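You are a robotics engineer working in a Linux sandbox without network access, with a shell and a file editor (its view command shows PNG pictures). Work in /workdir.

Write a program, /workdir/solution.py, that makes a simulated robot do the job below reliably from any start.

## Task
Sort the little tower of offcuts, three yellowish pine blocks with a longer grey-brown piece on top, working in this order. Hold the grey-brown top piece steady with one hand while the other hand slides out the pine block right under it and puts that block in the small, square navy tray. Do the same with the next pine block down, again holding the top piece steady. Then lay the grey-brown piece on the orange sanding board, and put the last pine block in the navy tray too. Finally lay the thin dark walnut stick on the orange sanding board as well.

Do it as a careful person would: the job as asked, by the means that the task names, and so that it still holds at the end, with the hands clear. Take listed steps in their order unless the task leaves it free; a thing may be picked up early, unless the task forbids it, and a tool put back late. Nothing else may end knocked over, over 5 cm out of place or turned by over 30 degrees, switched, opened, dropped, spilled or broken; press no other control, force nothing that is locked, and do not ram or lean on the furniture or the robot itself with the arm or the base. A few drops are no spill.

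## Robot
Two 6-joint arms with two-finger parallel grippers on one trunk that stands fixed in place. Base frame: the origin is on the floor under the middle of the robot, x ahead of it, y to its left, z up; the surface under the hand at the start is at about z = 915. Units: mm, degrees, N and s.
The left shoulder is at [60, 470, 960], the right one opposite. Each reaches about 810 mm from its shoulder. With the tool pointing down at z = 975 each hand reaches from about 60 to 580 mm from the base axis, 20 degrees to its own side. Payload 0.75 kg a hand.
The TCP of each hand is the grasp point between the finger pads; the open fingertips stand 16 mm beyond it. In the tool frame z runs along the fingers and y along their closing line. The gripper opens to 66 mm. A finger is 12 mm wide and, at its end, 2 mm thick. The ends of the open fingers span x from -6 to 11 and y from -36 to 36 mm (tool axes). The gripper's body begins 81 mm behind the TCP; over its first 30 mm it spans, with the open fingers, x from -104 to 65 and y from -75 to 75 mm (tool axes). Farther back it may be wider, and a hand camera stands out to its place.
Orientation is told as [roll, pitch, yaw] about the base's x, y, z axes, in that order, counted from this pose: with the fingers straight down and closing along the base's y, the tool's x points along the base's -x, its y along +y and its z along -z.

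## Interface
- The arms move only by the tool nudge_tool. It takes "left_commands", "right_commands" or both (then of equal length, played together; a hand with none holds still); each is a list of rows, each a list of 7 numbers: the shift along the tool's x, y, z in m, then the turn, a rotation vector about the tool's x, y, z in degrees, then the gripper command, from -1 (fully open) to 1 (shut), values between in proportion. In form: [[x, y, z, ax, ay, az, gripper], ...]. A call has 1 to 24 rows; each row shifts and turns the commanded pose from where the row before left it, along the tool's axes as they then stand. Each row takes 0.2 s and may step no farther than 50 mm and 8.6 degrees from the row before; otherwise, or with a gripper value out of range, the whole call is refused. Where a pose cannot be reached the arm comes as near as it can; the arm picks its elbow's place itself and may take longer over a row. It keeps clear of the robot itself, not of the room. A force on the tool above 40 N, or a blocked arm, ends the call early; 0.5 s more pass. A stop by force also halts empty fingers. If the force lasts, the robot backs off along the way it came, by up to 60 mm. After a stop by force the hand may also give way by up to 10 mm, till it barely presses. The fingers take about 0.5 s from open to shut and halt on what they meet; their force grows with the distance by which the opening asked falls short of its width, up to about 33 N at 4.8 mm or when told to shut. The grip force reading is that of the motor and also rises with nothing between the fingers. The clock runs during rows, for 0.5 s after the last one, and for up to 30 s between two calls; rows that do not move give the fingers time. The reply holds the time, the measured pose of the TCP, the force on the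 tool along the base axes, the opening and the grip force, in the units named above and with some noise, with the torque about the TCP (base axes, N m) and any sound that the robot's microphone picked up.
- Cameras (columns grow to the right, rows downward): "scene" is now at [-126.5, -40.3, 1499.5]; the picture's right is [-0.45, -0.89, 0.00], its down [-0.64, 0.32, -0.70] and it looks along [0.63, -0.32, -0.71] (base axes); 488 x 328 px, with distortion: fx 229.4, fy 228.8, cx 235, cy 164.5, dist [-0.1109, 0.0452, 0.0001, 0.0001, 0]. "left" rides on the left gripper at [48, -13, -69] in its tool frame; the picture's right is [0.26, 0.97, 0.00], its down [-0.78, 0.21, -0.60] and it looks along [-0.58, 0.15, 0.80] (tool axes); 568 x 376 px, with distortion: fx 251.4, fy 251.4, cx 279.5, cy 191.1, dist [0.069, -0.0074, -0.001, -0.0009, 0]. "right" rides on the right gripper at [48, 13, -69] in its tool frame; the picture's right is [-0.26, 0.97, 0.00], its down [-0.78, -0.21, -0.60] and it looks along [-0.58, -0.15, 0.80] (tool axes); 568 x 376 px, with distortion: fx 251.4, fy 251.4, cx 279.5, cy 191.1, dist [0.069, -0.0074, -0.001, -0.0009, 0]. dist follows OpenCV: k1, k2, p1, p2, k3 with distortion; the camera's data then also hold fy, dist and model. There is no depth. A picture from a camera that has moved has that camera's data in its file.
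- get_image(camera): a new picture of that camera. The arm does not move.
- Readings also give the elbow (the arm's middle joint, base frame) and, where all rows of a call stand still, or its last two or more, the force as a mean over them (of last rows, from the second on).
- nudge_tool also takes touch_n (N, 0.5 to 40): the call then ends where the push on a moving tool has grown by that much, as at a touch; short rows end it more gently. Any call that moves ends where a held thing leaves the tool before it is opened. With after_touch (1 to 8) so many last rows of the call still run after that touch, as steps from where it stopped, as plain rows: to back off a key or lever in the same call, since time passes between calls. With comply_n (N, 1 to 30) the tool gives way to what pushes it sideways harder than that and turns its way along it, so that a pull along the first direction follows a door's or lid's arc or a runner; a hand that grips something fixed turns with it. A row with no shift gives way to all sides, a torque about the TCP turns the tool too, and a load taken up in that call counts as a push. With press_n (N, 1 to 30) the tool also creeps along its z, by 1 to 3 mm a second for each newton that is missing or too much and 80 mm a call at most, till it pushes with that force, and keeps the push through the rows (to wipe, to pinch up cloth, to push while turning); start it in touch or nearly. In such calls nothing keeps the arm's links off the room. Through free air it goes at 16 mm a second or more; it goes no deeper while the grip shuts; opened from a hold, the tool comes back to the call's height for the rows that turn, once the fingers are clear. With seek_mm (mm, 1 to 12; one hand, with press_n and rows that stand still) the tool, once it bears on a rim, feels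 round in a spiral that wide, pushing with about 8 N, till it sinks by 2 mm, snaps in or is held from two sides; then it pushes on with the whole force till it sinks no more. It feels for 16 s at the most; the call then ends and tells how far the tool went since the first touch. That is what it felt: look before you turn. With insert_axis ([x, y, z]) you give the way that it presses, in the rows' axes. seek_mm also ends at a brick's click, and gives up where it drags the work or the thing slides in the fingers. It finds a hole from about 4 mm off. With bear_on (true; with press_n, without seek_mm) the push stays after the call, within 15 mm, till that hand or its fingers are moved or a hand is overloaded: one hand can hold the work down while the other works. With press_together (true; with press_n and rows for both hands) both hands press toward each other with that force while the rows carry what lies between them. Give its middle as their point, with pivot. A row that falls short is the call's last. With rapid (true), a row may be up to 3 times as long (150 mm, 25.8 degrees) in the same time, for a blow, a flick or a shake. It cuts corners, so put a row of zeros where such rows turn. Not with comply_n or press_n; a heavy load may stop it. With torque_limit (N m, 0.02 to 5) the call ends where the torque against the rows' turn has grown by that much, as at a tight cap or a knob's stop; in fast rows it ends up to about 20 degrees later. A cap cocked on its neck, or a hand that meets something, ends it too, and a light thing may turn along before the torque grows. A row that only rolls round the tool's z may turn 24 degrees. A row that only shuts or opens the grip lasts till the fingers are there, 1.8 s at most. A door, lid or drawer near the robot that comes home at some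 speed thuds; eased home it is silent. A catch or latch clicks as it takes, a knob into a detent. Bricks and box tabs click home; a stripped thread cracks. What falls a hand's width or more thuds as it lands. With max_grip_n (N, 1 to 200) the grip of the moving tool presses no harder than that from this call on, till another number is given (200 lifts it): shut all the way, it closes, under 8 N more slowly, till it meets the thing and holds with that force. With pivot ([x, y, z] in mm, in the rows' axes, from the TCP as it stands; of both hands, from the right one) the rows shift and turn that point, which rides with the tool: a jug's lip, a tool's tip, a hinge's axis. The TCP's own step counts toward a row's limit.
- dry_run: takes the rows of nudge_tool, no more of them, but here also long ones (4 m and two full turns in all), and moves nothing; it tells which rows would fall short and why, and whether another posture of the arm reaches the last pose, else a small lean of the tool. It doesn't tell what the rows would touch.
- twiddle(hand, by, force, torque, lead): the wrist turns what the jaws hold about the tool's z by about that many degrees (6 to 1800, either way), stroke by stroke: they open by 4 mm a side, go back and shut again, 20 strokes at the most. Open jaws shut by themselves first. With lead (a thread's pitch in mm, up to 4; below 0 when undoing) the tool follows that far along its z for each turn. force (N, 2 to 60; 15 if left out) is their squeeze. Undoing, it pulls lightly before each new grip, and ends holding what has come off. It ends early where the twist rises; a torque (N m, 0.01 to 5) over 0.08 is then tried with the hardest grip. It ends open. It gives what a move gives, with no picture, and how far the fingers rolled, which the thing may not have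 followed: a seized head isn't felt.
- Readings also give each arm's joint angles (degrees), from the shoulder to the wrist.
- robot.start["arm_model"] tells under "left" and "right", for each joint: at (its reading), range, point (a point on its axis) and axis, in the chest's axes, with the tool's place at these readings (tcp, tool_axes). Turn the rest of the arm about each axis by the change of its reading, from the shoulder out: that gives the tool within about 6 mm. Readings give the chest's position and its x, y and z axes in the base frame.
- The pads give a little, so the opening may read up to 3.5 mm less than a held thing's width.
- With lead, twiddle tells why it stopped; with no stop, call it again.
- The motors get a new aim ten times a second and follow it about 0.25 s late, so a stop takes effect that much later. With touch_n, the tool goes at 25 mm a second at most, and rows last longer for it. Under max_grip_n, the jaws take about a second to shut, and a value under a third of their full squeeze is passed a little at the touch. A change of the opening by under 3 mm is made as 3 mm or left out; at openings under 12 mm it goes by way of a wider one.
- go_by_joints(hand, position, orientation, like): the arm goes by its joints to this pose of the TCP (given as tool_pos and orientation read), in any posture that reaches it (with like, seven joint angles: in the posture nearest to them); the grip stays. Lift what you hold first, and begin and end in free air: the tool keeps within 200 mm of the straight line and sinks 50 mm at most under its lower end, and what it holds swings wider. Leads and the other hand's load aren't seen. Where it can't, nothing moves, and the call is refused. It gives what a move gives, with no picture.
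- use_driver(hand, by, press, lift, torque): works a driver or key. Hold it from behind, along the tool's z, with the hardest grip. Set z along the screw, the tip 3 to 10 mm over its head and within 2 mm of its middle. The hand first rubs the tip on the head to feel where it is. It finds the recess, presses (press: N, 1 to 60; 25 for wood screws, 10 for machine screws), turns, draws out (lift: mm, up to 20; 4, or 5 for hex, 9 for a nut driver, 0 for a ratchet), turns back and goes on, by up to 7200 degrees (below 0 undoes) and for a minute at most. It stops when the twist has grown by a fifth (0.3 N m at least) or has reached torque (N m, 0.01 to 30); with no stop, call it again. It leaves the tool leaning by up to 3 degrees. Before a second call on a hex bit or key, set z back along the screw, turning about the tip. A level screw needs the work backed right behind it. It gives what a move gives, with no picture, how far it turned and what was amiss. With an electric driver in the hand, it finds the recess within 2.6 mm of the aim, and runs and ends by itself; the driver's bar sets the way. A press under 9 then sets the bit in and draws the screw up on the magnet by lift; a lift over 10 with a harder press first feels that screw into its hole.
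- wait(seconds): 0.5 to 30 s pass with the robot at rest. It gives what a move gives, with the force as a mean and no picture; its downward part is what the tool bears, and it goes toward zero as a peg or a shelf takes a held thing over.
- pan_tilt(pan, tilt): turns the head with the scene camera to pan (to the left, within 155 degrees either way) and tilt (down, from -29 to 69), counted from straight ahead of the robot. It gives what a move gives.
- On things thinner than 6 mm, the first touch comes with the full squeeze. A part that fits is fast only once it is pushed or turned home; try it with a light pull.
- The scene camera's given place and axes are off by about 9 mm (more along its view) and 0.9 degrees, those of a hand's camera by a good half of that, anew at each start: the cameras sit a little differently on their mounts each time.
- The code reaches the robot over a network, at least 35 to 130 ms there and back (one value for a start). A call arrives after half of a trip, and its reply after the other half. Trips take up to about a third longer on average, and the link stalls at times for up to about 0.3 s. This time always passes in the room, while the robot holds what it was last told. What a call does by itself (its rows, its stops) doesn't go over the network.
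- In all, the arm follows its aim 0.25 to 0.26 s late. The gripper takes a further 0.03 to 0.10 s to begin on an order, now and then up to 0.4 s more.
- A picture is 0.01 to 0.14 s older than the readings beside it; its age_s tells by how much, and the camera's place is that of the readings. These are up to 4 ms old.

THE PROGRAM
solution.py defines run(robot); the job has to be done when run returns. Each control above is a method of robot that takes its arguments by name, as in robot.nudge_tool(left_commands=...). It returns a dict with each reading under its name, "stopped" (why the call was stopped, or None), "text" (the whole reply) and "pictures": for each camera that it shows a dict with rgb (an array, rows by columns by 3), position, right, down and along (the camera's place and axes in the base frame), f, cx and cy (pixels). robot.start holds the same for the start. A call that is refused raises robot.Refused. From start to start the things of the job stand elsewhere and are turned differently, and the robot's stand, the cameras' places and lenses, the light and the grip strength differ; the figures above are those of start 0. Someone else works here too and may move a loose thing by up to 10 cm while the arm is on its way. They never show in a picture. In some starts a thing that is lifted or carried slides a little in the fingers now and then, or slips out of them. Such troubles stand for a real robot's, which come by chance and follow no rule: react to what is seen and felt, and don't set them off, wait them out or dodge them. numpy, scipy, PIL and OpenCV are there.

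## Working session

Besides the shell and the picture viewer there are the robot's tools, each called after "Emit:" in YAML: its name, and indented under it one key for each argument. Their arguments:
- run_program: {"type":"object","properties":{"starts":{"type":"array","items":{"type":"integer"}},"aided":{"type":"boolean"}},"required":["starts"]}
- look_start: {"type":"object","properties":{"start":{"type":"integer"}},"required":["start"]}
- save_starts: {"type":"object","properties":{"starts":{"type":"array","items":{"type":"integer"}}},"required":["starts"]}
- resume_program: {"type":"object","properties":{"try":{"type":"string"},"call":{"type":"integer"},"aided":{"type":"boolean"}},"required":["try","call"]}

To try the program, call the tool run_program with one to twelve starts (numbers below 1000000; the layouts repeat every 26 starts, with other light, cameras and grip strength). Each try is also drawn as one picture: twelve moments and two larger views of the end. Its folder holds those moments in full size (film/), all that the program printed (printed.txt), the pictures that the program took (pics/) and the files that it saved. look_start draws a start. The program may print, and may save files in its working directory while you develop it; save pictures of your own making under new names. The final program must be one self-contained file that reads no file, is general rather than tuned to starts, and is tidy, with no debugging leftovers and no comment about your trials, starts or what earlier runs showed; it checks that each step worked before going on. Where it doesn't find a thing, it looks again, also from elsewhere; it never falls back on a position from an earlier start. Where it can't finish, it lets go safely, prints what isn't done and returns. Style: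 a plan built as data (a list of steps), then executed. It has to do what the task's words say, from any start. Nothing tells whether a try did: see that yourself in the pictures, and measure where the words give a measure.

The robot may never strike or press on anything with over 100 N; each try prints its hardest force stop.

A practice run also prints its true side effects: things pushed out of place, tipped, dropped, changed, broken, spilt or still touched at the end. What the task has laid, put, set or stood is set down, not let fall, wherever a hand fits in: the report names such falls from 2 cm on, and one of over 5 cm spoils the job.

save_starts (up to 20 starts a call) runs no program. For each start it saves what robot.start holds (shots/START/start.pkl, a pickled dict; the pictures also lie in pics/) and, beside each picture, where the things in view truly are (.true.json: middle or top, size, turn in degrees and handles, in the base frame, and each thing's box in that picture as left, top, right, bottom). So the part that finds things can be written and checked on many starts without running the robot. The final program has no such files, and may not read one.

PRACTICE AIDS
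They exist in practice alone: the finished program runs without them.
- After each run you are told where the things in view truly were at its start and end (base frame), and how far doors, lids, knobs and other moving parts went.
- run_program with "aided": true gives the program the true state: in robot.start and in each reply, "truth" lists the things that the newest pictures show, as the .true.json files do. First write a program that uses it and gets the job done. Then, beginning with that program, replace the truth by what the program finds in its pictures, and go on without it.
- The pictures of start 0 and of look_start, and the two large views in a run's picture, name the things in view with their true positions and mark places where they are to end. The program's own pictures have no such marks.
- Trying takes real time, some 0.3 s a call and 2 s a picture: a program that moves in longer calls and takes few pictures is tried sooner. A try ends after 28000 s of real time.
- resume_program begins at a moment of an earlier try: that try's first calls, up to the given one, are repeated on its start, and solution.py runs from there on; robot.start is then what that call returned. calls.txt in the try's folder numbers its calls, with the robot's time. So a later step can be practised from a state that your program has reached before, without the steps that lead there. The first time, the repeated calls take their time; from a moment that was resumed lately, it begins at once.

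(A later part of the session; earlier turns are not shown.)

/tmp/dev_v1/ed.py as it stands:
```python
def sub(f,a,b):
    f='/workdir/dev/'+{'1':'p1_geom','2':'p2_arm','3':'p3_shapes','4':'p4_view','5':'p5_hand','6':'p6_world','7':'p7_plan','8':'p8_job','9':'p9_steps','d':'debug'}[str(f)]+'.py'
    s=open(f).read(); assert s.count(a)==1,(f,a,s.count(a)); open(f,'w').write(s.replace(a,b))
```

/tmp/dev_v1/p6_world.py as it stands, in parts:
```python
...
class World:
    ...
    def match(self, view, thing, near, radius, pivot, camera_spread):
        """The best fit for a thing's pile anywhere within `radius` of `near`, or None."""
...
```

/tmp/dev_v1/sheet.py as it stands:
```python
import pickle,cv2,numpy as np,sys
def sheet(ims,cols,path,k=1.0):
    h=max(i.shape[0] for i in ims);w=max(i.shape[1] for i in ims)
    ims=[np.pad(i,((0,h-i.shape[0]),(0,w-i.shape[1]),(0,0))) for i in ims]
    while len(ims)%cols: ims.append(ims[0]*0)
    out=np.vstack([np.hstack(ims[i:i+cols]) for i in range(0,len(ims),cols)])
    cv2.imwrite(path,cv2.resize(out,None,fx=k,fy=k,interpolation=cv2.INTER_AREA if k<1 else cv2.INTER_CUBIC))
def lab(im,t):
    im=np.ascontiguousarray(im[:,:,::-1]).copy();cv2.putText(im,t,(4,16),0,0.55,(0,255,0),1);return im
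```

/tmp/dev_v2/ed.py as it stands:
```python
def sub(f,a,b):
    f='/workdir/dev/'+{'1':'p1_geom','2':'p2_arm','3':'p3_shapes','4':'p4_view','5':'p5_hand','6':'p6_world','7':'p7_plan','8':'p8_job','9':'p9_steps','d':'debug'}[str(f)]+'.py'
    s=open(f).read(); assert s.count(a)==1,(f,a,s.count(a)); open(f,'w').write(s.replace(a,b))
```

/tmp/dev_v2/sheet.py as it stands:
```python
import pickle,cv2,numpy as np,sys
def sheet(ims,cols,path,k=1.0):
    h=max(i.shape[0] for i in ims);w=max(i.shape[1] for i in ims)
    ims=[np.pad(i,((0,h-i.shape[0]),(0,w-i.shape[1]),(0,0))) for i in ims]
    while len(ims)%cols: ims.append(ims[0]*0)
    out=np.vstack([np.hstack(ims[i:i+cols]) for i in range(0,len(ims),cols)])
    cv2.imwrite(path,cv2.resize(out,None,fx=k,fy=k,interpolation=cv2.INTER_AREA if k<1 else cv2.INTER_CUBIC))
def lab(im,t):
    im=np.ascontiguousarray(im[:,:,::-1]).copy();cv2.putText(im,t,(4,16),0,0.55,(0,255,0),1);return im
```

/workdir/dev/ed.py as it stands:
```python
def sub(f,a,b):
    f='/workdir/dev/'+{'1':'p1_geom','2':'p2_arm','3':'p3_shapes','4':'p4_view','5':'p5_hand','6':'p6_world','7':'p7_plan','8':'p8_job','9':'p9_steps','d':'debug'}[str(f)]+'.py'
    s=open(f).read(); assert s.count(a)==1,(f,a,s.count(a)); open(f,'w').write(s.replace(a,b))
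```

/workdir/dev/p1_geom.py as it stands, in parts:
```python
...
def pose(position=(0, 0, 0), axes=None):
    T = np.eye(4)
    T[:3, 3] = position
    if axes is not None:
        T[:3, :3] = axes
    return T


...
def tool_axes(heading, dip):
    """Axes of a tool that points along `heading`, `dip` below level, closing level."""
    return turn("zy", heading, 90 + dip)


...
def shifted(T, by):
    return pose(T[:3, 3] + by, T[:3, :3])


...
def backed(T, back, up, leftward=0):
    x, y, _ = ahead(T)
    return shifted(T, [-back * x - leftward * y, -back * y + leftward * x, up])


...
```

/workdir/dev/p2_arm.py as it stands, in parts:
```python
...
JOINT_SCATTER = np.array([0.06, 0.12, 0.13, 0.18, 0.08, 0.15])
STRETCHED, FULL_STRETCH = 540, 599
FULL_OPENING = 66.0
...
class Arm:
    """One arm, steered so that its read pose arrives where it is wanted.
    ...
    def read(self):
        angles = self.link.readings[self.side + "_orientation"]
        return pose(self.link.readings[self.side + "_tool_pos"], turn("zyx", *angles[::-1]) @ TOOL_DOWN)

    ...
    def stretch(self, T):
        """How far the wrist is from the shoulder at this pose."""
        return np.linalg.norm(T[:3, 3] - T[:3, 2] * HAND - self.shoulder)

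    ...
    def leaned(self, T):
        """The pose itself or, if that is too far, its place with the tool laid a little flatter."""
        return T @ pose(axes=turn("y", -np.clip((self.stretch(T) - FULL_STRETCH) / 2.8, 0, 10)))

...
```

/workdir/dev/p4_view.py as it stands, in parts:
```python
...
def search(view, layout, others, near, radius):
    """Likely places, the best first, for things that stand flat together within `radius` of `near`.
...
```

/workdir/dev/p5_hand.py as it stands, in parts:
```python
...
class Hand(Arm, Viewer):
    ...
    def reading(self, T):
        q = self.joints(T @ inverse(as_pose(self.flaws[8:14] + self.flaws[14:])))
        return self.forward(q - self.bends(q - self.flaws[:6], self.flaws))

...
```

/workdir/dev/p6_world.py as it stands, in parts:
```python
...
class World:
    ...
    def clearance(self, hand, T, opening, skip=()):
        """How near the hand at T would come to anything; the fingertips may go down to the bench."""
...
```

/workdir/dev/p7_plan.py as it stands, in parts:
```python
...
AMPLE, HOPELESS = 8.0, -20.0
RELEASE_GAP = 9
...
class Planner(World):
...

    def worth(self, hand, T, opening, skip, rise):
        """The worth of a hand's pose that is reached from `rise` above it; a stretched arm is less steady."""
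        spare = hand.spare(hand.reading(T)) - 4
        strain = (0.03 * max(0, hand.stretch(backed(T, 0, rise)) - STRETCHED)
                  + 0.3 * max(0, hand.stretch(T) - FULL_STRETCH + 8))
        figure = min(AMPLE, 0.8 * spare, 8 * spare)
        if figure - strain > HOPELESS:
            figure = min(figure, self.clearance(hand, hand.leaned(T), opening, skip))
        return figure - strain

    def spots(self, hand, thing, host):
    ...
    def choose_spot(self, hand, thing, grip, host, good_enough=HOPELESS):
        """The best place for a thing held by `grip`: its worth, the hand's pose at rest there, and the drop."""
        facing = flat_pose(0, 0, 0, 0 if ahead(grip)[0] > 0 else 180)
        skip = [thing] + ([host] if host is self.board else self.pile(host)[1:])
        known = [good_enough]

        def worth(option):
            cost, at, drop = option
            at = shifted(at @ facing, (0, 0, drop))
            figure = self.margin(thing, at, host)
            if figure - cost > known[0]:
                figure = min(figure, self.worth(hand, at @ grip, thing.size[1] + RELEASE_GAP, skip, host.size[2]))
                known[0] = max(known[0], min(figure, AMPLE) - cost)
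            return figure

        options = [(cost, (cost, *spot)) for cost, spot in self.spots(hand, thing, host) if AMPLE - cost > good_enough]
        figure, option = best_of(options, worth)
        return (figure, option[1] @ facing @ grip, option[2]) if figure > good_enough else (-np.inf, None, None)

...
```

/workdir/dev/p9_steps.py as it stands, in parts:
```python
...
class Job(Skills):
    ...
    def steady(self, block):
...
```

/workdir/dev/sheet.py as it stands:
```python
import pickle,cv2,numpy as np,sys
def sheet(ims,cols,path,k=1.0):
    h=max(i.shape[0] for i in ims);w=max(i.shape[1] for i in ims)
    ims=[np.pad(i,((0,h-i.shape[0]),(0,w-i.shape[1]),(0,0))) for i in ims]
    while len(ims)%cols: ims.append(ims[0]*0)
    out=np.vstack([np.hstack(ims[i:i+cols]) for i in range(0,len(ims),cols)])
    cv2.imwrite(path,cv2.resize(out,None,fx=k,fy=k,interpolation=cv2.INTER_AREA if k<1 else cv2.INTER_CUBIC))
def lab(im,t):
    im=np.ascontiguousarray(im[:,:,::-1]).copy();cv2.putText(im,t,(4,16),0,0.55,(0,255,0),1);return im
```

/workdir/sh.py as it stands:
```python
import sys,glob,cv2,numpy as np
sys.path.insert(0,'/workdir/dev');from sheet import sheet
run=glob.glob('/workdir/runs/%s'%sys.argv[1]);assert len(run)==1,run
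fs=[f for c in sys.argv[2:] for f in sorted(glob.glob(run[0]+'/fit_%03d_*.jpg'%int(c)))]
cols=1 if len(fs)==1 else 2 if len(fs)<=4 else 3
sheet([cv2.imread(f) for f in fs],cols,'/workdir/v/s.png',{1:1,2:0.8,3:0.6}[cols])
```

Emit:
run_program:
  starts: [110,126,108,107,113,119]
  aided: true

```text
start 110: the program ran to its end; ended at 529 s after 330 calls; force stops 0; side effects: none; picture: runs/015_start110/film.png
truly, at the start (base frame, mm): grey offcut middle [370.0, -50.0, 966.0], turned -90.0 degrees; pine offcut middle [370.0, -50.0, 951.0], turned -90.0 degrees; small navy tray top [469.0, 32.0, 918.0], turned -180.0 degrees; pine offcut middle [370.0, -50.0, 934.0], turned -90.0 degrees; orange sanding board middle [517.0, -211.0, 924.0], turned 163.0 degrees; pine offcut middle [370.0, -50.0, 921.0], turned -90.0 degrees; short walnut trim middle [348.0, -318.0, 920.0], turned 104.0 degrees; drill chuck middle [422.0, 542.0, 1100.0], turned to 0.0 degrees (shut 0.0, open 360.0); router bit middle [349.0, 682.0, 1152.0], turned to 0.0 degrees (shut 0.0, open 360.0); trim router middle [350.0, 676.0, 1071.0], turned -78.0 degrees; router switch middle [297.0, 682.0, 1023.0], slid to 0.0 (shut 0.0, open 12.0); cordless drill middle [501.0, 584.0, 1048.0], turned 28.0 degrees; pack two release button middle [463.0, 564.0, 948.0], slid to -0.0 (shut 0.0, open 4.0); battery pack middle [350.0, 676.0, 940.0], turned -78.0 degrees; thin side template middle [410.0, 292.0, 919.0], turned -94.0 degrees; battery pack middle [510.0, 589.0, 940.0], turned 28.0 degrees
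truly, at the end (base frame, mm): grey offcut middle [493.0, -197.0, 939.0], turned -121.0 degrees; pine offcut middle [502.0, 22.0, 928.0], turned 4.0 degrees; small navy tray top [504.0, 27.0, 918.0], turned -176.0 degrees; pine offcut middle [504.0, 24.0, 944.0], turned -49.0 degrees; orange sanding board middle [517.0, -211.0, 924.0], turned 163.0 degrees; pine offcut middle [503.0, 25.0, 958.0], turned -45.0 degrees; short walnut trim middle [553.0, -233.0, 938.0], turned -120.0 degrees; drill chuck middle [422.0, 542.0, 1100.0], turned to 0.0 degrees (shut 0.0, open 360.0); thin side template middle [410.0, 292.0, 919.0], turned -94.0 degrees; trim router middle [350.0, 676.0, 1071.0], turned -78.0 degrees; cordless drill middle [501.0, 584.0, 1048.0], turned 28.0 degrees; pack two release button middle [463.0, 564.0, 948.0], slid to -0.0 (shut 0.0, open 4.0); battery pack middle [350.0, 676.0, 940.0], turned -78.0 degrees; battery pack middle [510.0, 589.0, 940.0], turned 28.0 degrees; brad nailer middle [659.0, 489.0, 1072.0], turned 115.0 degrees
truly, parts that move: drill chuck turns from 0 (shut) to 360 (open) degrees: 0 at the start, 0 to 0 on the way, 0 at the end; router bit turns from 0 (shut) to 360 (open) degrees: 0 at the start, 0 to 0 on the way, 0 at the end; router switch slides from 0 (shut) to 12 (open) mm: 0 at the start, 0 to 0 on the way, 0 at the end; pack two release button slides from 0 (shut) to 4 (open) mm: -0 at the start, -0 to -0 on the way, -0 at the end; drill trigger slides from 0 (shut) to 8 (open) mm: -0 at the start, -0 to -0 on the way, -0 at the end; pack three release button slides from 0 (shut) to 4 (open) mm: -0 at the start, -0 to -0 on the way, -0 at the end; nailer trigger slides from 0 (shut) to 7 (open) mm: -0 at the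 start, -0 to -0 on the way, -0 at the end; nailer safety nose slides from 0 (shut) to 6 (open) mm: -0 at the start, -0 to -0 on the way, -0 at the end
The job is done.

start 126: the program ran to its end; ended at 557 s after 347 calls; force stops 3, the hardest at 40 N; side effects: none; picture: runs/015_start126/film.png
truly, at the start (base frame, mm): grey offcut middle [420.0, 0.0, 966.0], turned -90.0 degrees; pine offcut middle [420.0, 0.0, 951.0], turned -90.0 degrees; small navy tray top [525.0, 83.0, 918.0], turned -82.0 degrees; pine offcut middle [420.0, 0.0, 934.0], turned -90.0 degrees; orange sanding board middle [608.0, -211.0, 924.0], turned 87.0 degrees; pine offcut middle [420.0, 0.0, 921.0], turned -90.0 degrees; short walnut trim middle [369.0, -151.0, 920.0], turned 153.0 degrees; drill chuck middle [472.0, 592.0, 1100.0], turned to 0.0 degrees (shut 0.0, open 360.0); router switch middle [347.0, 732.0, 1023.0], slid to 0.0 (shut 0.0, open 12.0); trim router middle [400.0, 726.0, 1071.0], turned -78.0 degrees; thin side template middle [460.0, 342.0, 919.0], turned -94.0 degrees; cordless drill middle [551.0, 634.0, 1048.0], turned 28.0 degrees; pack two release button middle [513.0, 614.0, 948.0], slid to -0.0 (shut 0.0, open 4.0); battery pack middle [400.0, 726.0, 940.0], turned -78.0 degrees; battery pack middle [560.0, 639.0, 940.0], turned 28.0 degrees; small navy tray middle [525.0, 83.0, 942.0], turned -82.0 degrees
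truly, at the end (base frame, mm): grey offcut middle [602.0, -182.0, 939.0], turned -169.0 degrees; pine offcut middle [562.0, 86.0, 928.0], turned -80.0 degrees; pine offcut middle [563.0, 84.0, 944.0], turned -26.0 degrees; orange sanding board middle [608.0, -211.0, 924.0], turned 87.0 degrees; pine offcut middle [563.0, 82.0, 958.0], turned -39.0 degrees; short walnut trim middle [618.0, -250.0, 938.0], turned -170.0 degrees; thin side template middle [460.0, 342.0, 919.0], turned -94.0 degrees; cordless drill middle [551.0, 634.0, 1048.0], turned 28.0 degrees; pack two release button middle [513.0, 614.0, 948.0], slid to -0.0 (shut 0.0, open 4.0); battery pack middle [400.0, 726.0, 940.0], turned -78.0 degrees
truly, parts that move: drill chuck turns from 0 (shut) to 360 (open) degrees: 0 at the start, 0 to 0 on the way, 0 at the end; router switch slides from 0 (shut) to 12 (open) mm: 0 at the start, 0 to 0 on the way, 0 at the end; pack two release button slides from 0 (shut) to 4 (open) mm: -0 at the start, -0 to -0 on the way, -0 at the end; nailer safety nose slides from 0 (shut) to 6 (open) mm: -0 at the start, -0 to -0 on the way, -0 at the end; pack three release button slides from 0 (shut) to 4 (open) mm: -0 at the start, -0 to -0 on the way, -0 at the end; nailer trigger slides from 0 (shut) to 7 (open) mm: -0 at the start, -0 to -0 on the way, -0 at the end; drill trigger slides from 0 (shut) to 8 (open) mm: -0 at the start, -0 to -0 on the way, -0 at the end
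Setback: the left arm was stopped (stopped in row 10 (left hand): the force on the tool passed its limit at 40 N (the readings are from after the stop); the commanded pose is now the measured one).
The job is done.

start 108: the program ran to its end; ended at 487 s after 307 calls; force stops 0; side effects: none; picture: runs/015_start108/film.png
truly, at the start (base frame, mm): grey offcut middle [370.0, -50.0, 966.0], turned -90.0 degrees; pine offcut middle [370.0, -50.0, 951.0], turned -90.0 degrees; small navy tray top [494.0, 33.0, 918.0], turned 89.0 degrees; pine offcut middle [370.0, -50.0, 934.0], turned -90.0 degrees; orange sanding board middle [538.0, -190.0, 924.0], turned -27.0 degrees; pine offcut middle [370.0, -50.0, 921.0], turned -90.0 degrees; short walnut trim middle [338.0, -289.0, 920.0], turned -140.0 degrees; drill chuck middle [422.0, 542.0, 1100.0], turned to 0.0 degrees (shut 0.0, open 360.0); router bit middle [349.0, 682.0, 1152.0], turned to 0.0 degrees (shut 0.0, open 360.0); trim router middle [350.0, 676.0, 1071.0], turned -78.0 degrees; router switch middle [297.0, 682.0, 1023.0], slid to 0.0 (shut 0.0, open 12.0); cordless drill middle [501.0, 584.0, 1048.0], turned 28.0 degrees; pack two release button middle [463.0, 564.0, 948.0], slid to -0.0 (shut 0.0, open 4.0); battery pack middle [350.0, 676.0, 940.0], turned -78.0 degrees; thin side template middle [410.0, 292.0, 919.0], turned -94.0 degrees; battery pack middle [510.0, 589.0, 940.0], turned 28.0 degrees
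truly, at the end (base frame, mm): grey offcut middle [514.0, -179.0, 939.0], turned -120.0 degrees; pine offcut middle [518.0, 29.0, 928.0], turned -43.0 degrees; small navy tray top [517.0, 31.0, 918.0], turned 90.0 degrees; pine offcut middle [517.0, 29.0, 944.0], turned -31.0 degrees; orange sanding board middle [538.0, -190.0, 924.0], turned -27.0 degrees; pine offcut middle [516.0, 28.0, 958.0], turned -44.0 degrees; short walnut trim middle [577.0, -209.0, 938.0], turned -120.0 degrees; drill chuck middle [422.0, 542.0, 1100.0], turned to 0.0 degrees (shut 0.0, open 360.0); thin side template middle [410.0, 292.0, 919.0], turned -94.0 degrees; trim router middle [350.0, 676.0, 1071.0], turned -78.0 degrees; cordless drill middle [501.0, 584.0, 1048.0], turned 28.0 degrees; pack two release button middle [463.0, 564.0, 948.0], slid to -0.0 (shut 0.0, open 4.0); battery pack middle [350.0, 676.0, 940.0], turned -78.0 degrees; battery pack middle [510.0, 589.0, 940.0], turned 28.0 degrees; brad nailer middle [659.0, 489.0, 1072.0], turned 115.0 degrees
truly, parts that move: drill chuck turns from 0 (shut) to 360 (open) degrees: 0 at the start, 0 to 0 on the way, 0 at the end; router bit turns from 0 (shut) to 360 (open) degrees: 0 at the start, 0 to 0 on the way, 0 at the end; router switch slides from 0 (shut) to 12 (open) mm: 0 at the start, 0 to 0 on the way, 0 at the end; pack two release button slides from 0 (shut) to 4 (open) mm: -0 at the start, -0 to -0 on the way, -0 at the end; drill trigger slides from 0 (shut) to 8 (open) mm: -0 at the start, -0 to -0 on the way, -0 at the end; nailer trigger slides from 0 (shut) to 7 (open) mm: -0 at the start, -0 to -0 on the way, -0 at the end; nailer safety nose slides from 0 (shut) to 6 (open) mm: -0 at the start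, -0 to -0 on the way, -0 at the end
The job is done.

start 107: the program ran to its end; ended at 649 s after 304 calls; force stops 0; side effects: none; picture: runs/015_start107/film.png
truly, at the start (base frame, mm): grey offcut middle [420.0, 0.0, 966.0], turned -90.0 degrees; pine offcut middle [420.0, 0.0, 951.0], turned -90.0 degrees; pine offcut middle [420.0, 0.0, 934.0], turned -90.0 degrees; orange sanding board middle [651.0, -159.0, 924.0], turned 38.0 degrees; pine offcut middle [420.0, 0.0, 921.0], turned -90.0 degrees; short walnut trim middle [459.0, -321.0, 920.0], turned -44.0 degrees; drill chuck middle [472.0, 592.0, 1100.0], turned to 0.0 degrees (shut 0.0, open 360.0); router switch middle [347.0, 732.0, 1023.0], slid to 0.0 (shut 0.0, open 12.0); trim router middle [400.0, 726.0, 1071.0], turned -78.0 degrees; thin side template middle [460.0, 342.0, 919.0], turned -94.0 degrees; cordless drill middle [551.0, 634.0, 1048.0], turned 28.0 degrees; pack two release button middle [513.0, 614.0, 948.0], slid to -0.0 (shut 0.0, open 4.0); battery pack middle [400.0, 726.0, 940.0], turned -78.0 degrees; battery pack middle [560.0, 639.0, 940.0], turned 28.0 degrees; brad nailer middle [709.0, 540.0, 1072.0], turned 115.0 degrees; nailer trigger middle [710.0, 538.0, 1081.0], slid to -0.0 (shut 0.0, open 7.0)
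truly, at the end (base frame, mm): grey offcut middle [652.0, -159.0, 939.0], turned 178.0 degrees; pine offcut middle [679.0, 88.0, 928.0], turned -26.0 degrees; pine offcut middle [673.0, 91.0, 944.0], turned -26.0 degrees; orange sanding board middle [651.0, -159.0, 924.0], turned 38.0 degrees; pine offcut middle [670.0, 93.0, 958.0], turned -25.0 degrees; short walnut trim middle [678.0, -211.0, 938.0], turned 13.0 degrees; thin side template middle [460.0, 342.0, 919.0], turned -94.0 degrees; trim router middle [400.0, 726.0, 1071.0], turned -78.0 degrees; drill trigger middle [533.0, 624.0, 1055.0], slid to -0.0 (shut 0.0, open 8.0); pack two release button middle [513.0, 614.0, 948.0], slid to -0.0 (shut 0.0, open 4.0); cordless drill middle [551.0, 634.0, 1048.0], turned 28.0 degrees; battery pack middle [400.0, 726.0, 940.0], turned -78.0 degrees
truly, parts that move: drill chuck turns from 0 (shut) to 360 (open) degrees: 0 at the start, 0 to 0 on the way, 0 at the end; router switch slides from 0 (shut) to 12 (open) mm: 0 at the start, 0 to 0 on the way, 0 at the end; pack two release button slides from 0 (shut) to 4 (open) mm: -0 at the start, -0 to -0 on the way, -0 at the end; nailer trigger slides from 0 (shut) to 7 (open) mm: -0 at the start, -0 to -0 on the way, -0 at the end; nailer safety nose slides from 0 (shut) to 6 (open) mm: -0 at the start, -0 to -0 on the way, -0 at the end; pack three release button slides from 0 (shut) to 4 (open) mm: -0 at the start, -0 to -0 on the way, -0 at the end; drill trigger slides from 0 (shut) to 8 (open) mm: -0 at the start, -0 to -0 on the way, -0 at the end
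The job is done.

start 113: the program ran to its end; ended at 643 s after 320 calls; force stops 10, the hardest at 40 N; side effects: none; picture: runs/015_start113/film.png
truly, at the start (base frame, mm): grey offcut middle [370.0, -50.0, 966.0], turned -90.0 degrees; pine offcut middle [370.0, -50.0, 951.0], turned -90.0 degrees; small navy tray top [549.0, -43.0, 918.0], turned 175.0 degrees; pine offcut middle [370.0, -50.0, 934.0], turned -90.0 degrees; orange sanding board middle [603.0, -256.0, 924.0], turned 146.0 degrees; pine offcut middle [370.0, -50.0, 921.0], turned -90.0 degrees; short walnut trim middle [392.0, -277.0, 920.0], turned -103.0 degrees; drill chuck middle [422.0, 542.0, 1100.0], turned to 0.0 degrees (shut 0.0, open 360.0); trim router middle [350.0, 676.0, 1071.0], turned -78.0 degrees; router switch middle [297.0, 682.0, 1023.0], slid to 0.0 (shut 0.0, open 12.0); cordless drill middle [501.0, 584.0, 1048.0], turned 28.0 degrees; pack two release button middle [463.0, 564.0, 948.0], slid to -0.0 (shut 0.0, open 4.0); battery pack middle [350.0, 676.0, 940.0], turned -78.0 degrees; thin side template middle [410.0, 292.0, 919.0], turned -94.0 degrees; battery pack middle [510.0, 589.0, 940.0], turned 28.0 degrees; brad nailer middle [659.0, 490.0, 1072.0], turned 115.0 degrees
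truly, at the end (base frame, mm): grey offcut middle [580.0, -238.0, 939.0], turned -128.0 degrees; pine offcut middle [549.0, -40.0, 928.0], turned -47.0 degrees; small navy tray top [550.0, -41.0, 918.0], turned 174.0 degrees; pine offcut middle [548.0, -46.0, 944.0], turned -41.0 degrees; orange sanding board middle [603.0, -256.0, 924.0], turned 146.0 degrees; pine offcut middle [548.0, -46.0, 958.0], turned -40.0 degrees; short walnut trim middle [628.0, -273.0, 938.0], turned -129.0 degrees; drill chuck middle [422.0, 542.0, 1100.0], turned to 0.0 degrees (shut 0.0, open 360.0); router switch middle [297.0, 682.0, 1023.0], slid to 0.0 (shut 0.0, open 12.0); trim router middle [350.0, 676.0, 1071.0], turned -78.0 degrees; thin side template middle [410.0, 292.0, 919.0], turned -94.0 degrees; cordless drill middle [501.0, 584.0, 1048.0], turned 28.0 degrees; pack two release button middle [463.0, 564.0, 948.0], slid to -0.0 (shut 0.0, open 4.0); battery pack middle [350.0, 676.0, 940.0], turned -78.0 degrees; battery pack middle [510.0, 589.0, 940.0], turned 28.0 degrees; brad nailer middle [659.0, 490.0, 1072.0], turned 115.0 degrees
truly, parts that move: drill chuck turns from 0 (shut) to 360 (open) degrees: 0 at the start, 0 to 0 on the way, 0 at the end; router switch slides from 0 (shut) to 12 (open) mm: 0 at the start, 0 to 0 on the way, 0 at the end; pack two release button slides from 0 (shut) to 4 (open) mm: -0 at the start, -0 to -0 on the way, -0 at the end; drill trigger slides from 0 (shut) to 8 (open) mm: -0 at the start, -0 to -0 on the way, -0 at the end
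Setback: the left arm was stopped (stopped in row 11 (left hand): the force on the tool passed its limit at 40 N (the readings are from after the stop); the commanded pose is now the measured one).
The job is done.

start 119: the program ran to its end; ended at 507 s after 321 calls; force stops 2, the hardest at 40 N; side effects: none; picture: runs/015_start119/film.png
truly, at the start (base frame, mm): grey offcut middle [370.0, -50.0, 966.0], turned -90.0 degrees; pine offcut middle [370.0, -50.0, 951.0], turned -90.0 degrees; small navy tray top [538.0, 28.0, 918.0], turned 90.0 degrees; pine offcut middle [370.0, -50.0, 934.0], turned -90.0 degrees; orange sanding board middle [553.0, -282.0, 924.0], turned 39.0 degrees; pine offcut middle [370.0, -50.0, 921.0], turned -90.0 degrees; short walnut trim middle [385.0, -341.0, 920.0], turned 106.0 degrees; drill chuck middle [422.0, 542.0, 1100.0], turned to 0.0 degrees (shut 0.0, open 360.0); trim router middle [350.0, 676.0, 1071.0], turned -78.0 degrees; router switch middle [297.0, 682.0, 1023.0], slid to 0.0 (shut 0.0, open 12.0); cordless drill middle [501.0, 584.0, 1048.0], turned 28.0 degrees; pack two release button middle [463.0, 564.0, 948.0], slid to -0.0 (shut 0.0, open 4.0); battery pack middle [350.0, 676.0, 940.0], turned -78.0 degrees; thin side template middle [410.0, 292.0, 919.0], turned -94.0 degrees; battery pack middle [510.0, 589.0, 940.0], turned 28.0 degrees; brad nailer middle [659.0, 489.0, 1072.0], turned 115.0 degrees
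truly, at the end (base frame, mm): grey offcut middle [586.0, -277.0, 939.0], turned 139.0 degrees; pine offcut middle [538.0, 27.0, 928.0], turned -42.0 degrees; small navy tray top [538.0, 28.0, 918.0], turned 90.0 degrees; pine offcut middle [536.0, 26.0, 944.0], turned -43.0 degrees; orange sanding board middle [553.0, -282.0, 924.0], turned 39.0 degrees; pine offcut middle [536.0, 28.0, 958.0], turned -43.0 degrees; short walnut trim middle [538.0, -328.0, 938.0], turned 138.0 degrees; drill chuck middle [422.0, 542.0, 1100.0], turned to 0.0 degrees (shut 0.0, open 360.0); drill trigger middle [483.0, 574.0, 1055.0], slid to -0.0 (shut 0.0, open 8.0); trim router middle [350.0, 676.0, 1071.0], turned -78.0 degrees; thin side template middle [410.0, 292.0, 919.0], turned -94.0 degrees; cordless drill middle [501.0, 584.0, 1048.0], turned 28.0 degrees; pack two release button middle [463.0, 564.0, 948.0], slid to -0.0 (shut 0.0, open 4.0); battery pack middle [350.0, 676.0, 940.0], turned -78.0 degrees; battery pack middle [510.0, 589.0, 940.0], turned 28.0 degrees; brad nailer middle [659.0, 489.0, 1072.0], turned 115.0 degrees
truly, parts that move: drill chuck turns from 0 (shut) to 360 (open) degrees: 0 at the start, 0 to 0 on the way, 0 at the end; router switch slides from 0 (shut) to 12 (open) mm: 0 at the start, 0 to 0 on the way, 0 at the end; pack two release button slides from 0 (shut) to 4 (open) mm: -0 at the start, -0 to -0 on the way, -0 at the end; drill trigger slides from 0 (shut) to 8 (open) mm: -0 at the start, -0 to -0 on the way, -0 at the end; nailer safety nose slides from 0 (shut) to 6 (open) mm: -0 at the start, -0 to -0 on the way, -0 at the end; pack three release button slides from 0 (shut) to 4 (open) mm: -0 at the start, -0 to -0 on the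 way, -0 at the end; nailer trigger slides from 0 (shut) to 7 (open) mm: -0 at the start, -0 to -0 on the way, -0 at the end
The job is done.
```

```bash
cd /workdir; for s in 110 126 108; do grep -h "push_tray" runs/015_start$s/log.txt | cut -c1-150; done; for s in 126 113 119; do echo == $s; grep -h "STOP\|==.* lay\|TROUB" runs/015_start$s/log.txt | cut -c1-70; done; grep -h "touch_down" runs/015_start1{07,13}/log.txt | cut -c1-90
```

```text
[32 53s]   push_tray   asked [ 1. -0. -0.] x 53 got [53.8 -2.9  0. ] yaw -175 room 5.1
[254 404s]   push_tray   asked [-1.  -0.1  0. ] x 26 got [-19.1  -1.8  -0. ] yaw -175 room -3.8
[31 51s]   push_tray   asked [1.  0.1 0. ] x 49 got [46.5  4.4 -0. ] yaw -79 room 2.9
[161 245s]   push_tray   asked [1.  0.2 0. ] x 5 got [4.  0.3 0. ] yaw -78 room 6.3
[272 434s]   push_tray   asked [-1.  -0.2 -0. ] x 23 got [-17.3  -3.2   0. ] yaw -79 room -7.8
[31 49s]   push_tray   asked [ 1. -0.  0.] x 23 got [23.2 -1.7  0. ] yaw -90 room 7.2
== 126
[111 169s] == lay left navy tray
[118 180s] STOP nudge_tool stopped in row 5 (left hand): the force on 
[120 182s] STOP nudge_tool stopped in row 6 (left hand): the force on 
[122 185s] STOP nudge_tool stopped in row 10 (left hand): the force on
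[122 185s] TROUBLE in lay left navy tray : the left arm was stopped (s
[123 187s] == lay left navy tray
[217 333s] == lay left navy tray
[237 371s] == lay right sanding board
[288 458s] == lay left navy tray
[326 521s] == lay right sanding board
== 113
[106 210s] == lay left navy tray
[119 235s] STOP nudge_tool stopped in row 5 (left hand): the force on 
[121 238s] STOP nudge_tool stopped in row 6 (left hand): the force on 
[127 247s] STOP nudge_tool stopped in row 2 (left hand): the force on 
[191 396s] == lay left navy tray
[199 414s] STOP nudge_tool stopped in row 3 (left hand): the force on 
[205 421s] STOP nudge_tool stopped in row 4 (left hand): the force on 
[210 431s] STOP nudge_tool stopped in row 11 (left hand): the force on
[219 446s] == lay right sanding board
[258 540s] == lay left navy tray
[266 554s] STOP nudge_tool stopped in row 3 (left hand): the force on 
[275 568s] STOP nudge_tool stopped in row 11 (left hand): the force on
[277 571s] STOP nudge_tool stopped in row 7 (left hand): the force on 
[279 574s] STOP nudge_tool stopped in row 11 (left hand): the force on
[279 574s] TROUBLE in lay left navy tray : the left arm was stopped (s
[300 608s] == lay right sanding board
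== 119
[109 167s] == lay left navy tray
[121 186s] STOP nudge_tool stopped in row 7 (left hand): the force on 
[126 195s] STOP nudge_tool stopped in row 11 (left hand): the force on
[198 303s] == lay left navy tray
[220 341s] == lay right sanding board
[259 408s] == lay left navy tray
[300 472s] == lay right sanding board
[78 114s]   touch_down   above goal [ 0.1 -1.6  1.9] beyond 5.0
[111 228s]   touch_down   above goal [-0.5  0.6 13.5] beyond -13.0
[161 298s]   touch_down   above goal [ 1.4 -1.5  1.6] beyond 5.0
[194 412s]   touch_down   above goal [ 0.3  0.1 -0.6] beyond -1.0
[216 450s]   touch_down   above goal [1.8 0.5 0.2] beyond 5.0
[256 554s]   touch_down   above goal [ 0.1 -0.1 -0.7] beyond 5.0
[295 631s]   touch_down   above goal [1.4 0.2 0.9] beyond 5.0
[86 124s]   touch_down   above goal [ 0.2 -2.5  0.6] beyond 5.0
[124 242s]   touch_down   above goal [0.8 0.4 8.8] beyond -13.0
[171 309s]   touch_down   above goal [ 1.6 -3.1  0.9] beyond 5.0
[208 427s]   touch_down   above goal [ 0.9 -0.5 -0.9] beyond 5.0
[233 469s]   touch_down   above goal [ 0.2  1.5 -0.4] beyond 5.0
[273 564s]   touch_down   above goal [-0.1 -1.8  6. ] beyond 5.0
[312 628s]   touch_down   above goal [2.3 0.9 2. ] beyond 5.0
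```

View /workdir/runs/015_start110/film.png

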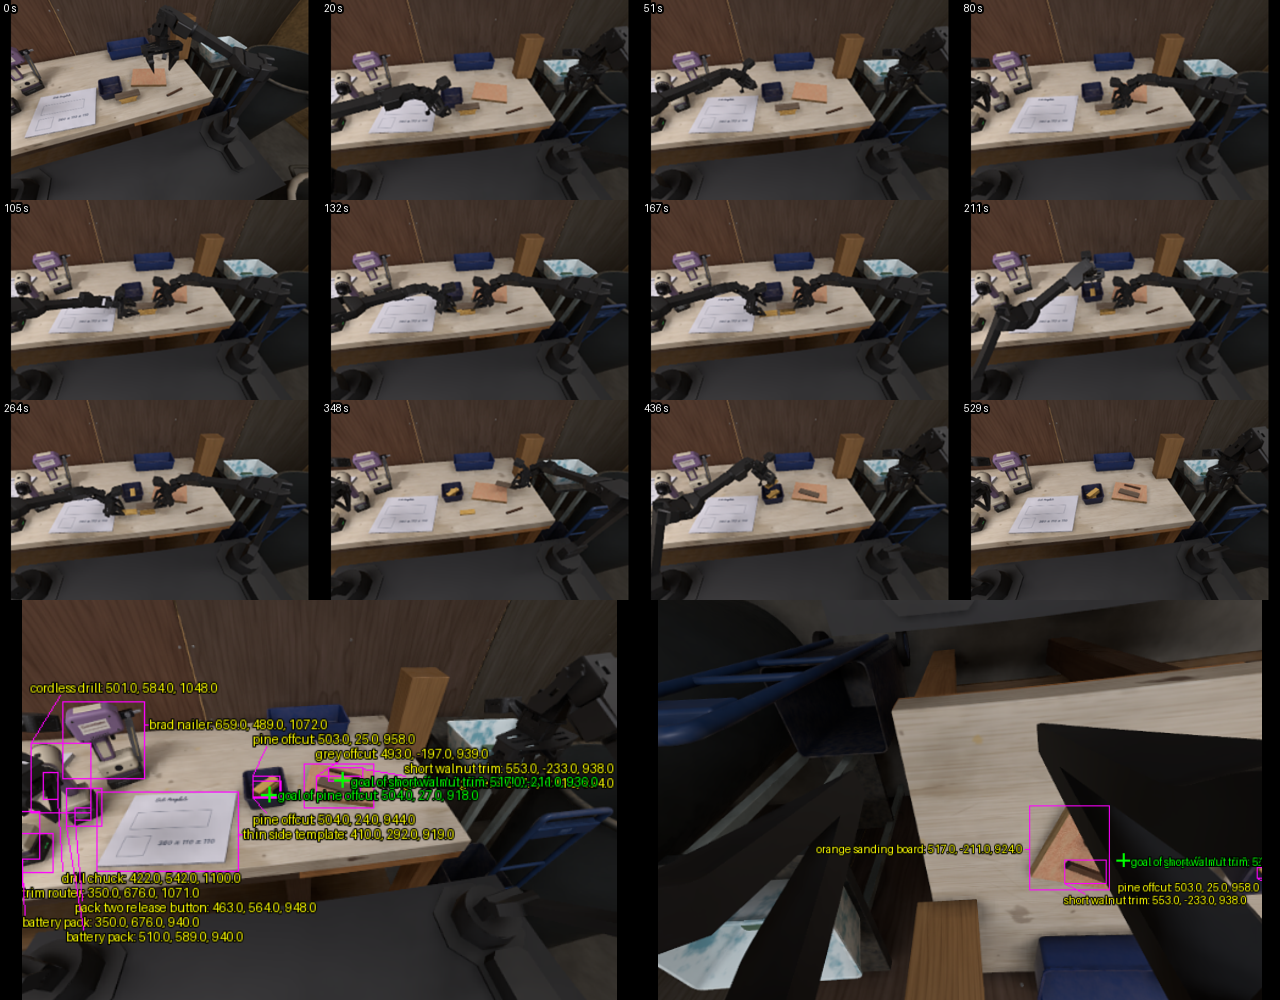

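```bash
cd /workdir; cat > /tmp/t3.py <<'E'
exec(open('/workdir/dev/ld.py').read())
import re
class L: arms=[]
for run in sys.argv[1:]:
  for d in sorted(glob.glob('/workdir/runs/'+run)):
    a={s:Arm(L,s) for s in('left','right')}
    stops={int(l[1:].split()[0]) for l in open(d+'/log.txt') if 'STOP' in l}
    for l in open(d+'/moves.txt'):
        m=re.match(r'(\d+) (\S+) (\w+) (\w+) (\d+) \[(.*?)\] h(\S+) d(\S+) r.* F \[(.*)\]',l)
        c=int(m[1])
        if c in stops:
            T=pose(list(map(float,m[6].split())),tool_axes(float(m[7]),float(m[8])))
            print(d[-8:],c,m[3],'rows',m[5],T[:3,3],'d',m[8],'stretch %.0f'%a[m[3]].stretch(T),'F',m[9])
E
python /tmp/t3.py '015_*'; awk '$1>=116 && $1<=128' runs/015_start113/moves.txt | cut -c1-150
```

```text
start113 119 left rows 9 [541.  -36.7 962.8] d 50.7 stretch 593 F -10.1, 8.7, -5.0
start113 121 left rows 11 [540.6 -36.9 961.6] d 50.3 stretch 592 F 2.5, -3.0, 1.8
start113 127 left rows 3 [ 541.2  -30.4 1021.8] d 47.8 stretch 598 F -8.7, 10.8, -5.5
start113 199 left rows 3 [ 537.3  -32.7 1025.6] d 46.9 stretch 596 F 2.5, -2.0, 0.8
start113 205 left rows 10 [541.1 -40.9 973.9] d 48.7 stretch 594 F -20.6, 24.2, -6.1
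start113 210 left rows 11 [ 538.8  -33.3 1024.1] d 46.8 stretch 597 F 11.3, -13.1, 5.0
start113 266 left rows 3 [ 539.5  -38.1 1036. ] d 43.6 stretch 595 F -12.0, 15.9, -8.0
start113 275 left rows 11 [ 538.7  -39.  1044.8] d 42.8 stretch 596 F -19.4, 24.2, -9.4
start113 277 left rows 9 [ 538.  -41. 1040.] d 43.2 stretch 596 F 4.9, -8.0, 4.4
start113 279 left rows 17 [ 539.4  -39.4 1044.6] d 42.9 stretch 597 F -3.9, 4.6, -0.4
start119 121 left rows 9 [547.1  20.9 953.2] d 62.8 stretch 596 F -15.5, 14.7, -7.5
start119 126 left rows 11 [ 535.    29.3 1026.3] d 60.0 stretch 598 F -17.3, 16.5, -9.7
start126 118 left rows 17 [ 601.4  182.3 1030.1] d 56.2 stretch 597 F -25.3, 8.8, -10.1
start126 120 left rows 24 [ 600.2  175.7 1028.5] d 55.9 stretch 597 F -14.5, 3.8, -6.9
start126 122 left rows 24 [ 592.4  157.3 1028.1] d 56.0 stretch 597 F -26.2, 10.3, -10.3
116 230.4 left nudge_tool 2 [ 539.6  -34.5 1020. ] h-45.9 d48.1 r1.0 aim-read [-1.1  1.3 23.4] w 28.8 F [-1.4, 1.8, -1.0]
117 232.8 left nudge_tool 9 [539.8 -37.5 967.5] h-46.8 d50.9 r1.0 aim-read [-1.2 -1.7  9.2] w 28.8 F [-4.7, 4.4, 3.1]
118 233.8 left nudge_tool 2 [541.3 -37.  975. ] h-46.8 d50.3 r1.1 aim-read [-0.7 -0.8 20.6] w 28.8 F [-18.1, 18.7, -7.2]
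119 235.4 left nudge_tool 9 [541.  -36.7 962.8] h-46.7 d50.7 r1.0 aim-read [-2.6 -1.3 36.4] w 28.8 F [-10.1, 8.7, -5.0]
120 236.2 left go_by_joints 0 [540.8 -37.1 958.8] h-46.6 d50.9 r1.0 aim-read None w 28.8 F [16.3, -19.9, 2.5]
121 237.9 left nudge_tool 11 [540.6 -36.9 961.6] h-46.4 d50.3 r1.4 aim-read [-2.  -0.9 37.4] w 28.8 F [2.5, -3.0, 1.8]
122 238.8 left go_by_joints 0 [540.5 -37.3 962. ] h-46.6 d50.2 r1.2 aim-read None w 28.8 F [0.9, -2.8, -1.4]
123 240.8 left nudge_tool 7 [541.2 -35.7 953.9] h-46.1 d50.6 r1.1 aim-read [ 1.9  0.5 17. ] w 28.8 F [-21.2, 22.3, -5.4]
124 241.9 left nudge_tool 2 [541.7 -36.7 954.4] h-46.2 d50.3 r1.0 aim-read [ 0.8  0.4 27.6] w 28.8 F [14.4, -16.2, 2.1]
125 243.3 left nudge_tool 3 [541.8 -36.6 954.5] h-46.2 d50.3 r1.1 aim-read [ 0.7  0.3 27.5] w 38.9 F [6.3, -7.6, 0.1]
126 246.2 left nudge_tool 11 [ 540.6  -31.1 1018.5] h-45.4 d48.2 r1.0 aim-read [-2.1  4.8 43.5] w 38.9 F [4.7, -5.0, -5.0]
127 247.3 left nudge_tool 3 [ 541.2  -30.4 1021.8] h-45.3 d47.8 r1.1 aim-read [-2.6  4.2 40.1] w 66.0 F [-8.7, 10.8, -5.5]
128 248.2 left go_by_joints 0 [ 540.7  -30.7 1023.4] h-45.3 d47.7 r0.9 aim-read None w 66.0 F [-11.1, 11.1, -7.9]
```

```bash
cd /workdir; cat > /tmp/e.py <<'E'
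exec(open('/workdir/dev/ed.py').read())
sub(2,'STRETCHED, FULL_STRETCH = 540, 599','STRETCHED, FULL_STRETCH = 540, 590')
sub(7,'''    def worth(self, hand, T, opening, skip, rise):
        """The worth of a hand's pose that is reached from `rise` above it; a stretched arm is less steady."""''','''    def worth(self, hand, T, opening, skip, rise, needed=HOPELESS):
        """The worth of a hand's pose that is reached from `rise` above it; a stretched arm is less steady.

        Figures below `needed` are only upper bounds.
        """''')
sub(7,'''        spare = hand.spare(hand.reading(T)) - 4
        strain = (0.03 * max(0, hand.stretch(backed(T, 0, rise)) - STRETCHED)
                  + 0.3 * max(0, hand.stretch(T) - FULL_STRETCH + 8))
        figure = min(AMPLE, 0.8 * spare, 8 * spare)
        if figure - strain > HOPELESS:
            figure = min(figure, self.clearance(hand, hand.leaned(T), opening, skip))
        return figure - strain
''','''        strain = (0.03 * max(0, hand.stretch(shifted(T, (0, 0, rise))) - STRETCHED)
                  + 0.25 * max(0, hand.stretch(T) - FULL_STRETCH + 2))
        figure = AMPLE
        if figure - strain > needed:
            figure = min(figure, self.clearance(hand, hand.leaned(T), opening, skip))
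        if figure - strain > needed:
            spare = hand.spare(hand.reading(T)) - 4
            figure = min(figure, 0.8 * spare, 8 * spare)
        return figure - strain
''')
sub(7,'''                figure = min(figure, self.worth(hand, at @ grip, thing.size[1] + RELEASE_GAP, skip, host.size[2]))
''','''                figure = min(figure, self.worth(hand, at @ grip, opening, skip, host.size[2], known[0] + cost))
''')
sub(7,'''        known = [good_enough]
''','''        known, opening = [good_enough], thing.size[1] + RELEASE_GAP
''')
E
python /tmp/e.py; cat > /tmp/slid.py <<'E'
import sys,glob,re,numpy as np
for run in sys.argv[1:]:
  for d in sorted(glob.glob('/workdir/runs/'+run)):
    for l in open(d+'/log.txt'):
        m=re.search(r'held (.*?) \[.*moved \[(.*?)\] \[(.*?)\]',l)
        if m and (np.linalg.norm(np.array(m[2].split(),float))>2.5 or np.linalg.norm(np.array(m[3].split(),float))>2.5): print(d[14:],l.strip()[:150])
E
python /tmp/slid.py '014_*' '015_*'; export OMP_NUM_THREADS=1; python /tmp/t2.py 3 9 23 8 > /tmp/a.txt & python /tmp/t2.py 5 25 21 0 > /tmp/b.txt; wait; cat /tmp/a.txt /tmp/b.txt
```

```text
014_start11 [273 407s]    held bottom pine block ['0.83'] moved [-0.4 -0.1 -2.8] [-0.4 -0.2 -0.1] w 28.6
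014_start12 [249 365s]    held grey-brown piece ['0.77'] moved [-0.3  0.1  1.6] [ 0.1 -3.8 -0.2] w 39.0
015_start107 [208 437s]    held grey-brown piece ['0.82', '0.82', '0.82'] moved [0.  0.  2.1] [-0.  -3.3 -0.2] w 38.9
015_start108 [211 330s]    held grey-brown piece ['0.52', '0.79', '0.24'] moved [ 1.7 -0.1 -4.8] [-0.2 -7.7 -0.3] w 39.0
015_start110 [118 184s]    held top pine block ['0.84', '0.85'] moved [-0.6 -0.1 -3.3] [-0.2 -2.4 -0. ] w 28.8
015_start113 [39 58s]    held grey-brown piece ['0.72', '0.26', '0.41'] moved [-2.2  0.2 -3.9] [-0.1 -1.8 -0.3] w 38.9
015_start113 [224 454s]    held grey-brown piece ['0.80', '0.81', '0.81'] moved [ 0.1  0.2 -2.3] [ 0.  -3.9 -0.3] w 38.9
015_start119 [202 310s]    held middle pine block ['0.91'] moved [-0.3 -0.1 -3.1] [-0.3 -2.2  0. ] w 28.8
015_start119 [228 357s]    held grey-brown piece ['0.75', '0.75', '0.75'] moved [ 0.3  0.  -2.6] [ 0.  -4.8  0.1] w 38.8
015_start126 [241 378s]    held grey-brown piece ['0.85'] moved [-0.6  0.1  1.7] [-0.2 -2.8 -0.4] w 38.9
3 room 116 push 0 | t d45 a0 l10 o66 pw8 w-10.9 dr15 st594 | m d45 a0 l7 o66 pw8 w-2.3 dr10 st598 | b d45 a0 l4 o66 pw8 w2.9 dr0 st595 25s
9 room 62 push 0 | t d45 a0 l10 o66 pw8 w-6.0 dr15 st579 | m d45 a0 l7 o66 pw8 w2.4 dr5 st589 | b d45 a0 l3 o66 pw8 w5.7 dr0 st589 22s
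23 room 96 push 0 | t d50 a0 l10 o66 pw8 w-5.8 dr10 st587 | m d45 a0 l7 o66 pw8 w3.2 dr5 st586 | b d45 a0 l3 o66 pw8 w6.2 dr0 st581 27s
8 room 34 push 0 | t d45 a10 l10 o66 pw8 w0.1 dr0 st587 | m d55 a0 l7 o66 pw8 w5.3 dr0 st588 | b d45 a0 l3 o66 pw8 w7.0 dr0 st556 12s
5 room 91 push 0 | t d45 a0 l10 o66 pw8 w-9.3 dr15 st593 | m d45 a0 l7 o66 pw8 w-2.0 dr5 st591 | b d45 a0 l4 o66 pw8 w4.6 dr0 st593 40s
25 room 123 push 0 | t d45 a0 l10 o66 pw8 w-7.4 dr15 st588 | m d45 a0 l7 o66 pw8 w-0.3 dr10 st592 | b d45 a0 l4 o66 pw8 w4.9 dr0 st589 28s
21 room 98 push 0 | t d45 a20 l3 o66 pw8 w-1.0 dr0 st597 | m d50 a0 l7 o66 pw8 w5.0 dr0 st590 | b d45 a0 l3 o66 pw8 w6.5 dr0 st572 12s
0 room 35 push 0 | t d60 a0 l10 o66 pw8 w0.6 dr10 st585 | m d60 a0 l3 o66 pw8 w6.0 dr0 st588 | b d50 a0 l3 o66 pw8 w7.0 dr0 st556 9s
```

```bash
cd /workdir; grep -A9 "^\[211 " runs/015_start108/log.txt | cut -c1-190; grep -A12 "^\[39 " runs/015_start113/log.txt | cut -c1-190; python sh.py 015_start108 211 >/dev/null; cp v/s.png v/a.png; python sh.py 015_start113 39; python - <<'E'
import cv2,numpy as np
a,b=cv2.imread('/workdir/v/a.png'),cv2.imread('/workdir/v/s.png')
cv2.imwrite('/workdir/v/s.png',cv2.resize(np.hstack([a,b]),None,fx=.8,fy=.8))
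E
```

```text
[211 330s]    held grey-brown piece ['0.52', '0.79', '0.24'] moved [ 1.7 -0.1 -4.8] [-0.2 -7.7 -0.3] w 39.0
[211 330s]  look r sanding board  n4 q0.93 s1.00 san0.93/174 corr 0.9 0.3 | err san[4.4 0.1 0. ] y-90.0 gre[ 5.7  2.2 -0.7] y0.1
[211 330s]   spot worth 7.5 [ 501.  -206.2  951.2] h60.4 d42.0 r-0.2 drop 0
[214 336s]    held grey-brown piece ['0.62', '0.62', '0.29'] moved [0. 0. 0.] [0. 0. 0.] w 39.0
[214 336s]  look r sanding board  n4 q0.98 s1.24 san0.98/75 corr 0.7 0.4 | err san[4.5 0.3 0. ] y-89.7 gre[5.2 2.1 0.3] y0.0
[220 345s]   touch_down   above goal [1.6 0.1 0.4] beyond 5.0
[226 355s]  look r sanding board  n1 q0.98 s1.28 san0.98/124 gre0.98/77 corr 0.2 0.2 | err san[4.6 0.5 0. ] y-89.6 gre[ 6.   2.1 -0.7] y-0.5
[226 355s] == put bottom pine block navy tray
[228 361s] == pick left bottom pine block navy tray
[229 362s]   choose_grip left bottom pine block navy tray open 66 [374.6 -45.2 935.6] h-89.8 d50.0 r0.0
[233 371s]  look l bottom pine block  n1 q0.90 s1.10 bot0.90/94 corr 2.4 0.5 | err bot[4.6 1.  0. ] y0.2
[233 371s]   choose_grip left bottom pine block navy tray open 66 [374.6 -45.1 935.6] h-89.8 d50.0 r0.0
[39 58s]    held grey-brown piece ['0.72', '0.26', '0.41'] moved [-2.2  0.2 -3.9] [-0.1 -1.8 -0.3] w 38.9
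[39 58s]  look r bottom pine block  n4 q0.88 s0.96 bot0.86/33 mid0.96/5 top0.96/2 corr 0.1 0.1 | err bot[-3.  -0.2 -0. ] y0.2 gre[-3.5 -0.3  0.4] y0.2
[47 67s]    held grey-brown piece ['0.71', '0.36', '0.39'] moved [-0.2  0.2 -0.2] [ 0.1 -0.2 -0.2] w 38.9
[47 67s]  look r bottom pine block  n4 q0.89 s0.97 bot0.88/32 mid0.98/6 top0.92/3 corr 0.1 0.0 | err bot[-2.9 -0.1 -0. ] y0.2 gre[-3.3 -0.3 -0.1] y-0.3
[47 67s] == nip top pine block
[53 78s]  look l top pine block  n1 q0.95 s1.11 bot0.00/0 mid0.96/6 top0.95/32 gre0.95/57 corr 5.7 1.7 | err bot[-3.   0.6 -0. ] y0.0 gre[-3.7  0.2 -0.2] y0.1
[56 83s]  look l top pine block  n1 q0.89 s0.99 bot0.94/34 mid0.94/11 top0.92/40 gre0.83/60 corr 0.6 0.1 | err bot[-3.4  0.7 -0. ] y0.1 gre[-4.1  0.5  0.7] y1.1
[60 88s]  look l top pine block  n1 q0.90 s0.97 bot0.97/40 mid0.92/15 top0.94/50 gre0.83/74 corr 0.5 0.1 | err bot[-3.6  0.7 -0. ] y0.1 gre[-4.3  0.4  1. ] y0.1
[60 88s]   close_in left top pine block     off [0.4 0.5 0.3] [-0.4 -0.1  0.1]
[61 89s]   clasp left top pine block w 28.8 hand [366.5  11.4 953.3] h-89.8 d24.7 r-0.1
[68 100s]  look l top pine block  n1 q0.87 s0.97 bot0.85/24 mid0.85/9 gre0.78/41 top0.96/46 corr 0.2 0.2 | err bot[-3.9  0.6 -0. ] y0.1 gre[-4.3  0.4 -0.1] y0.1 top[-3.6  0.7 -0. ] y0.4
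[68 100s] == slide_out top pine block
[69 100s]  look l top pine block  n1 q0.89 s0.99 bot0.85/24 mid0.89/10 gre0.82/41 top0.97/46 corr 0.1 0.1 | err bot[-4.1  0.6 -0. ] y0.1 gre[-4.5  0.5  0.1] y0.1 top[-3.6  0.6 -0. ] y0.4
[73 106s]  look l top pine block  n1 q0.91 s1.01 bot0.98/17 mid0.00/0 gre0.92/67 top0.88/58 corr 1.6 0.4 | err bot[-4.1  0.4 -0. ] y0.1 gre[-4.6  0.3  0.4] y0.1 top[-3.8  0.8 -0. ] y0.1
```

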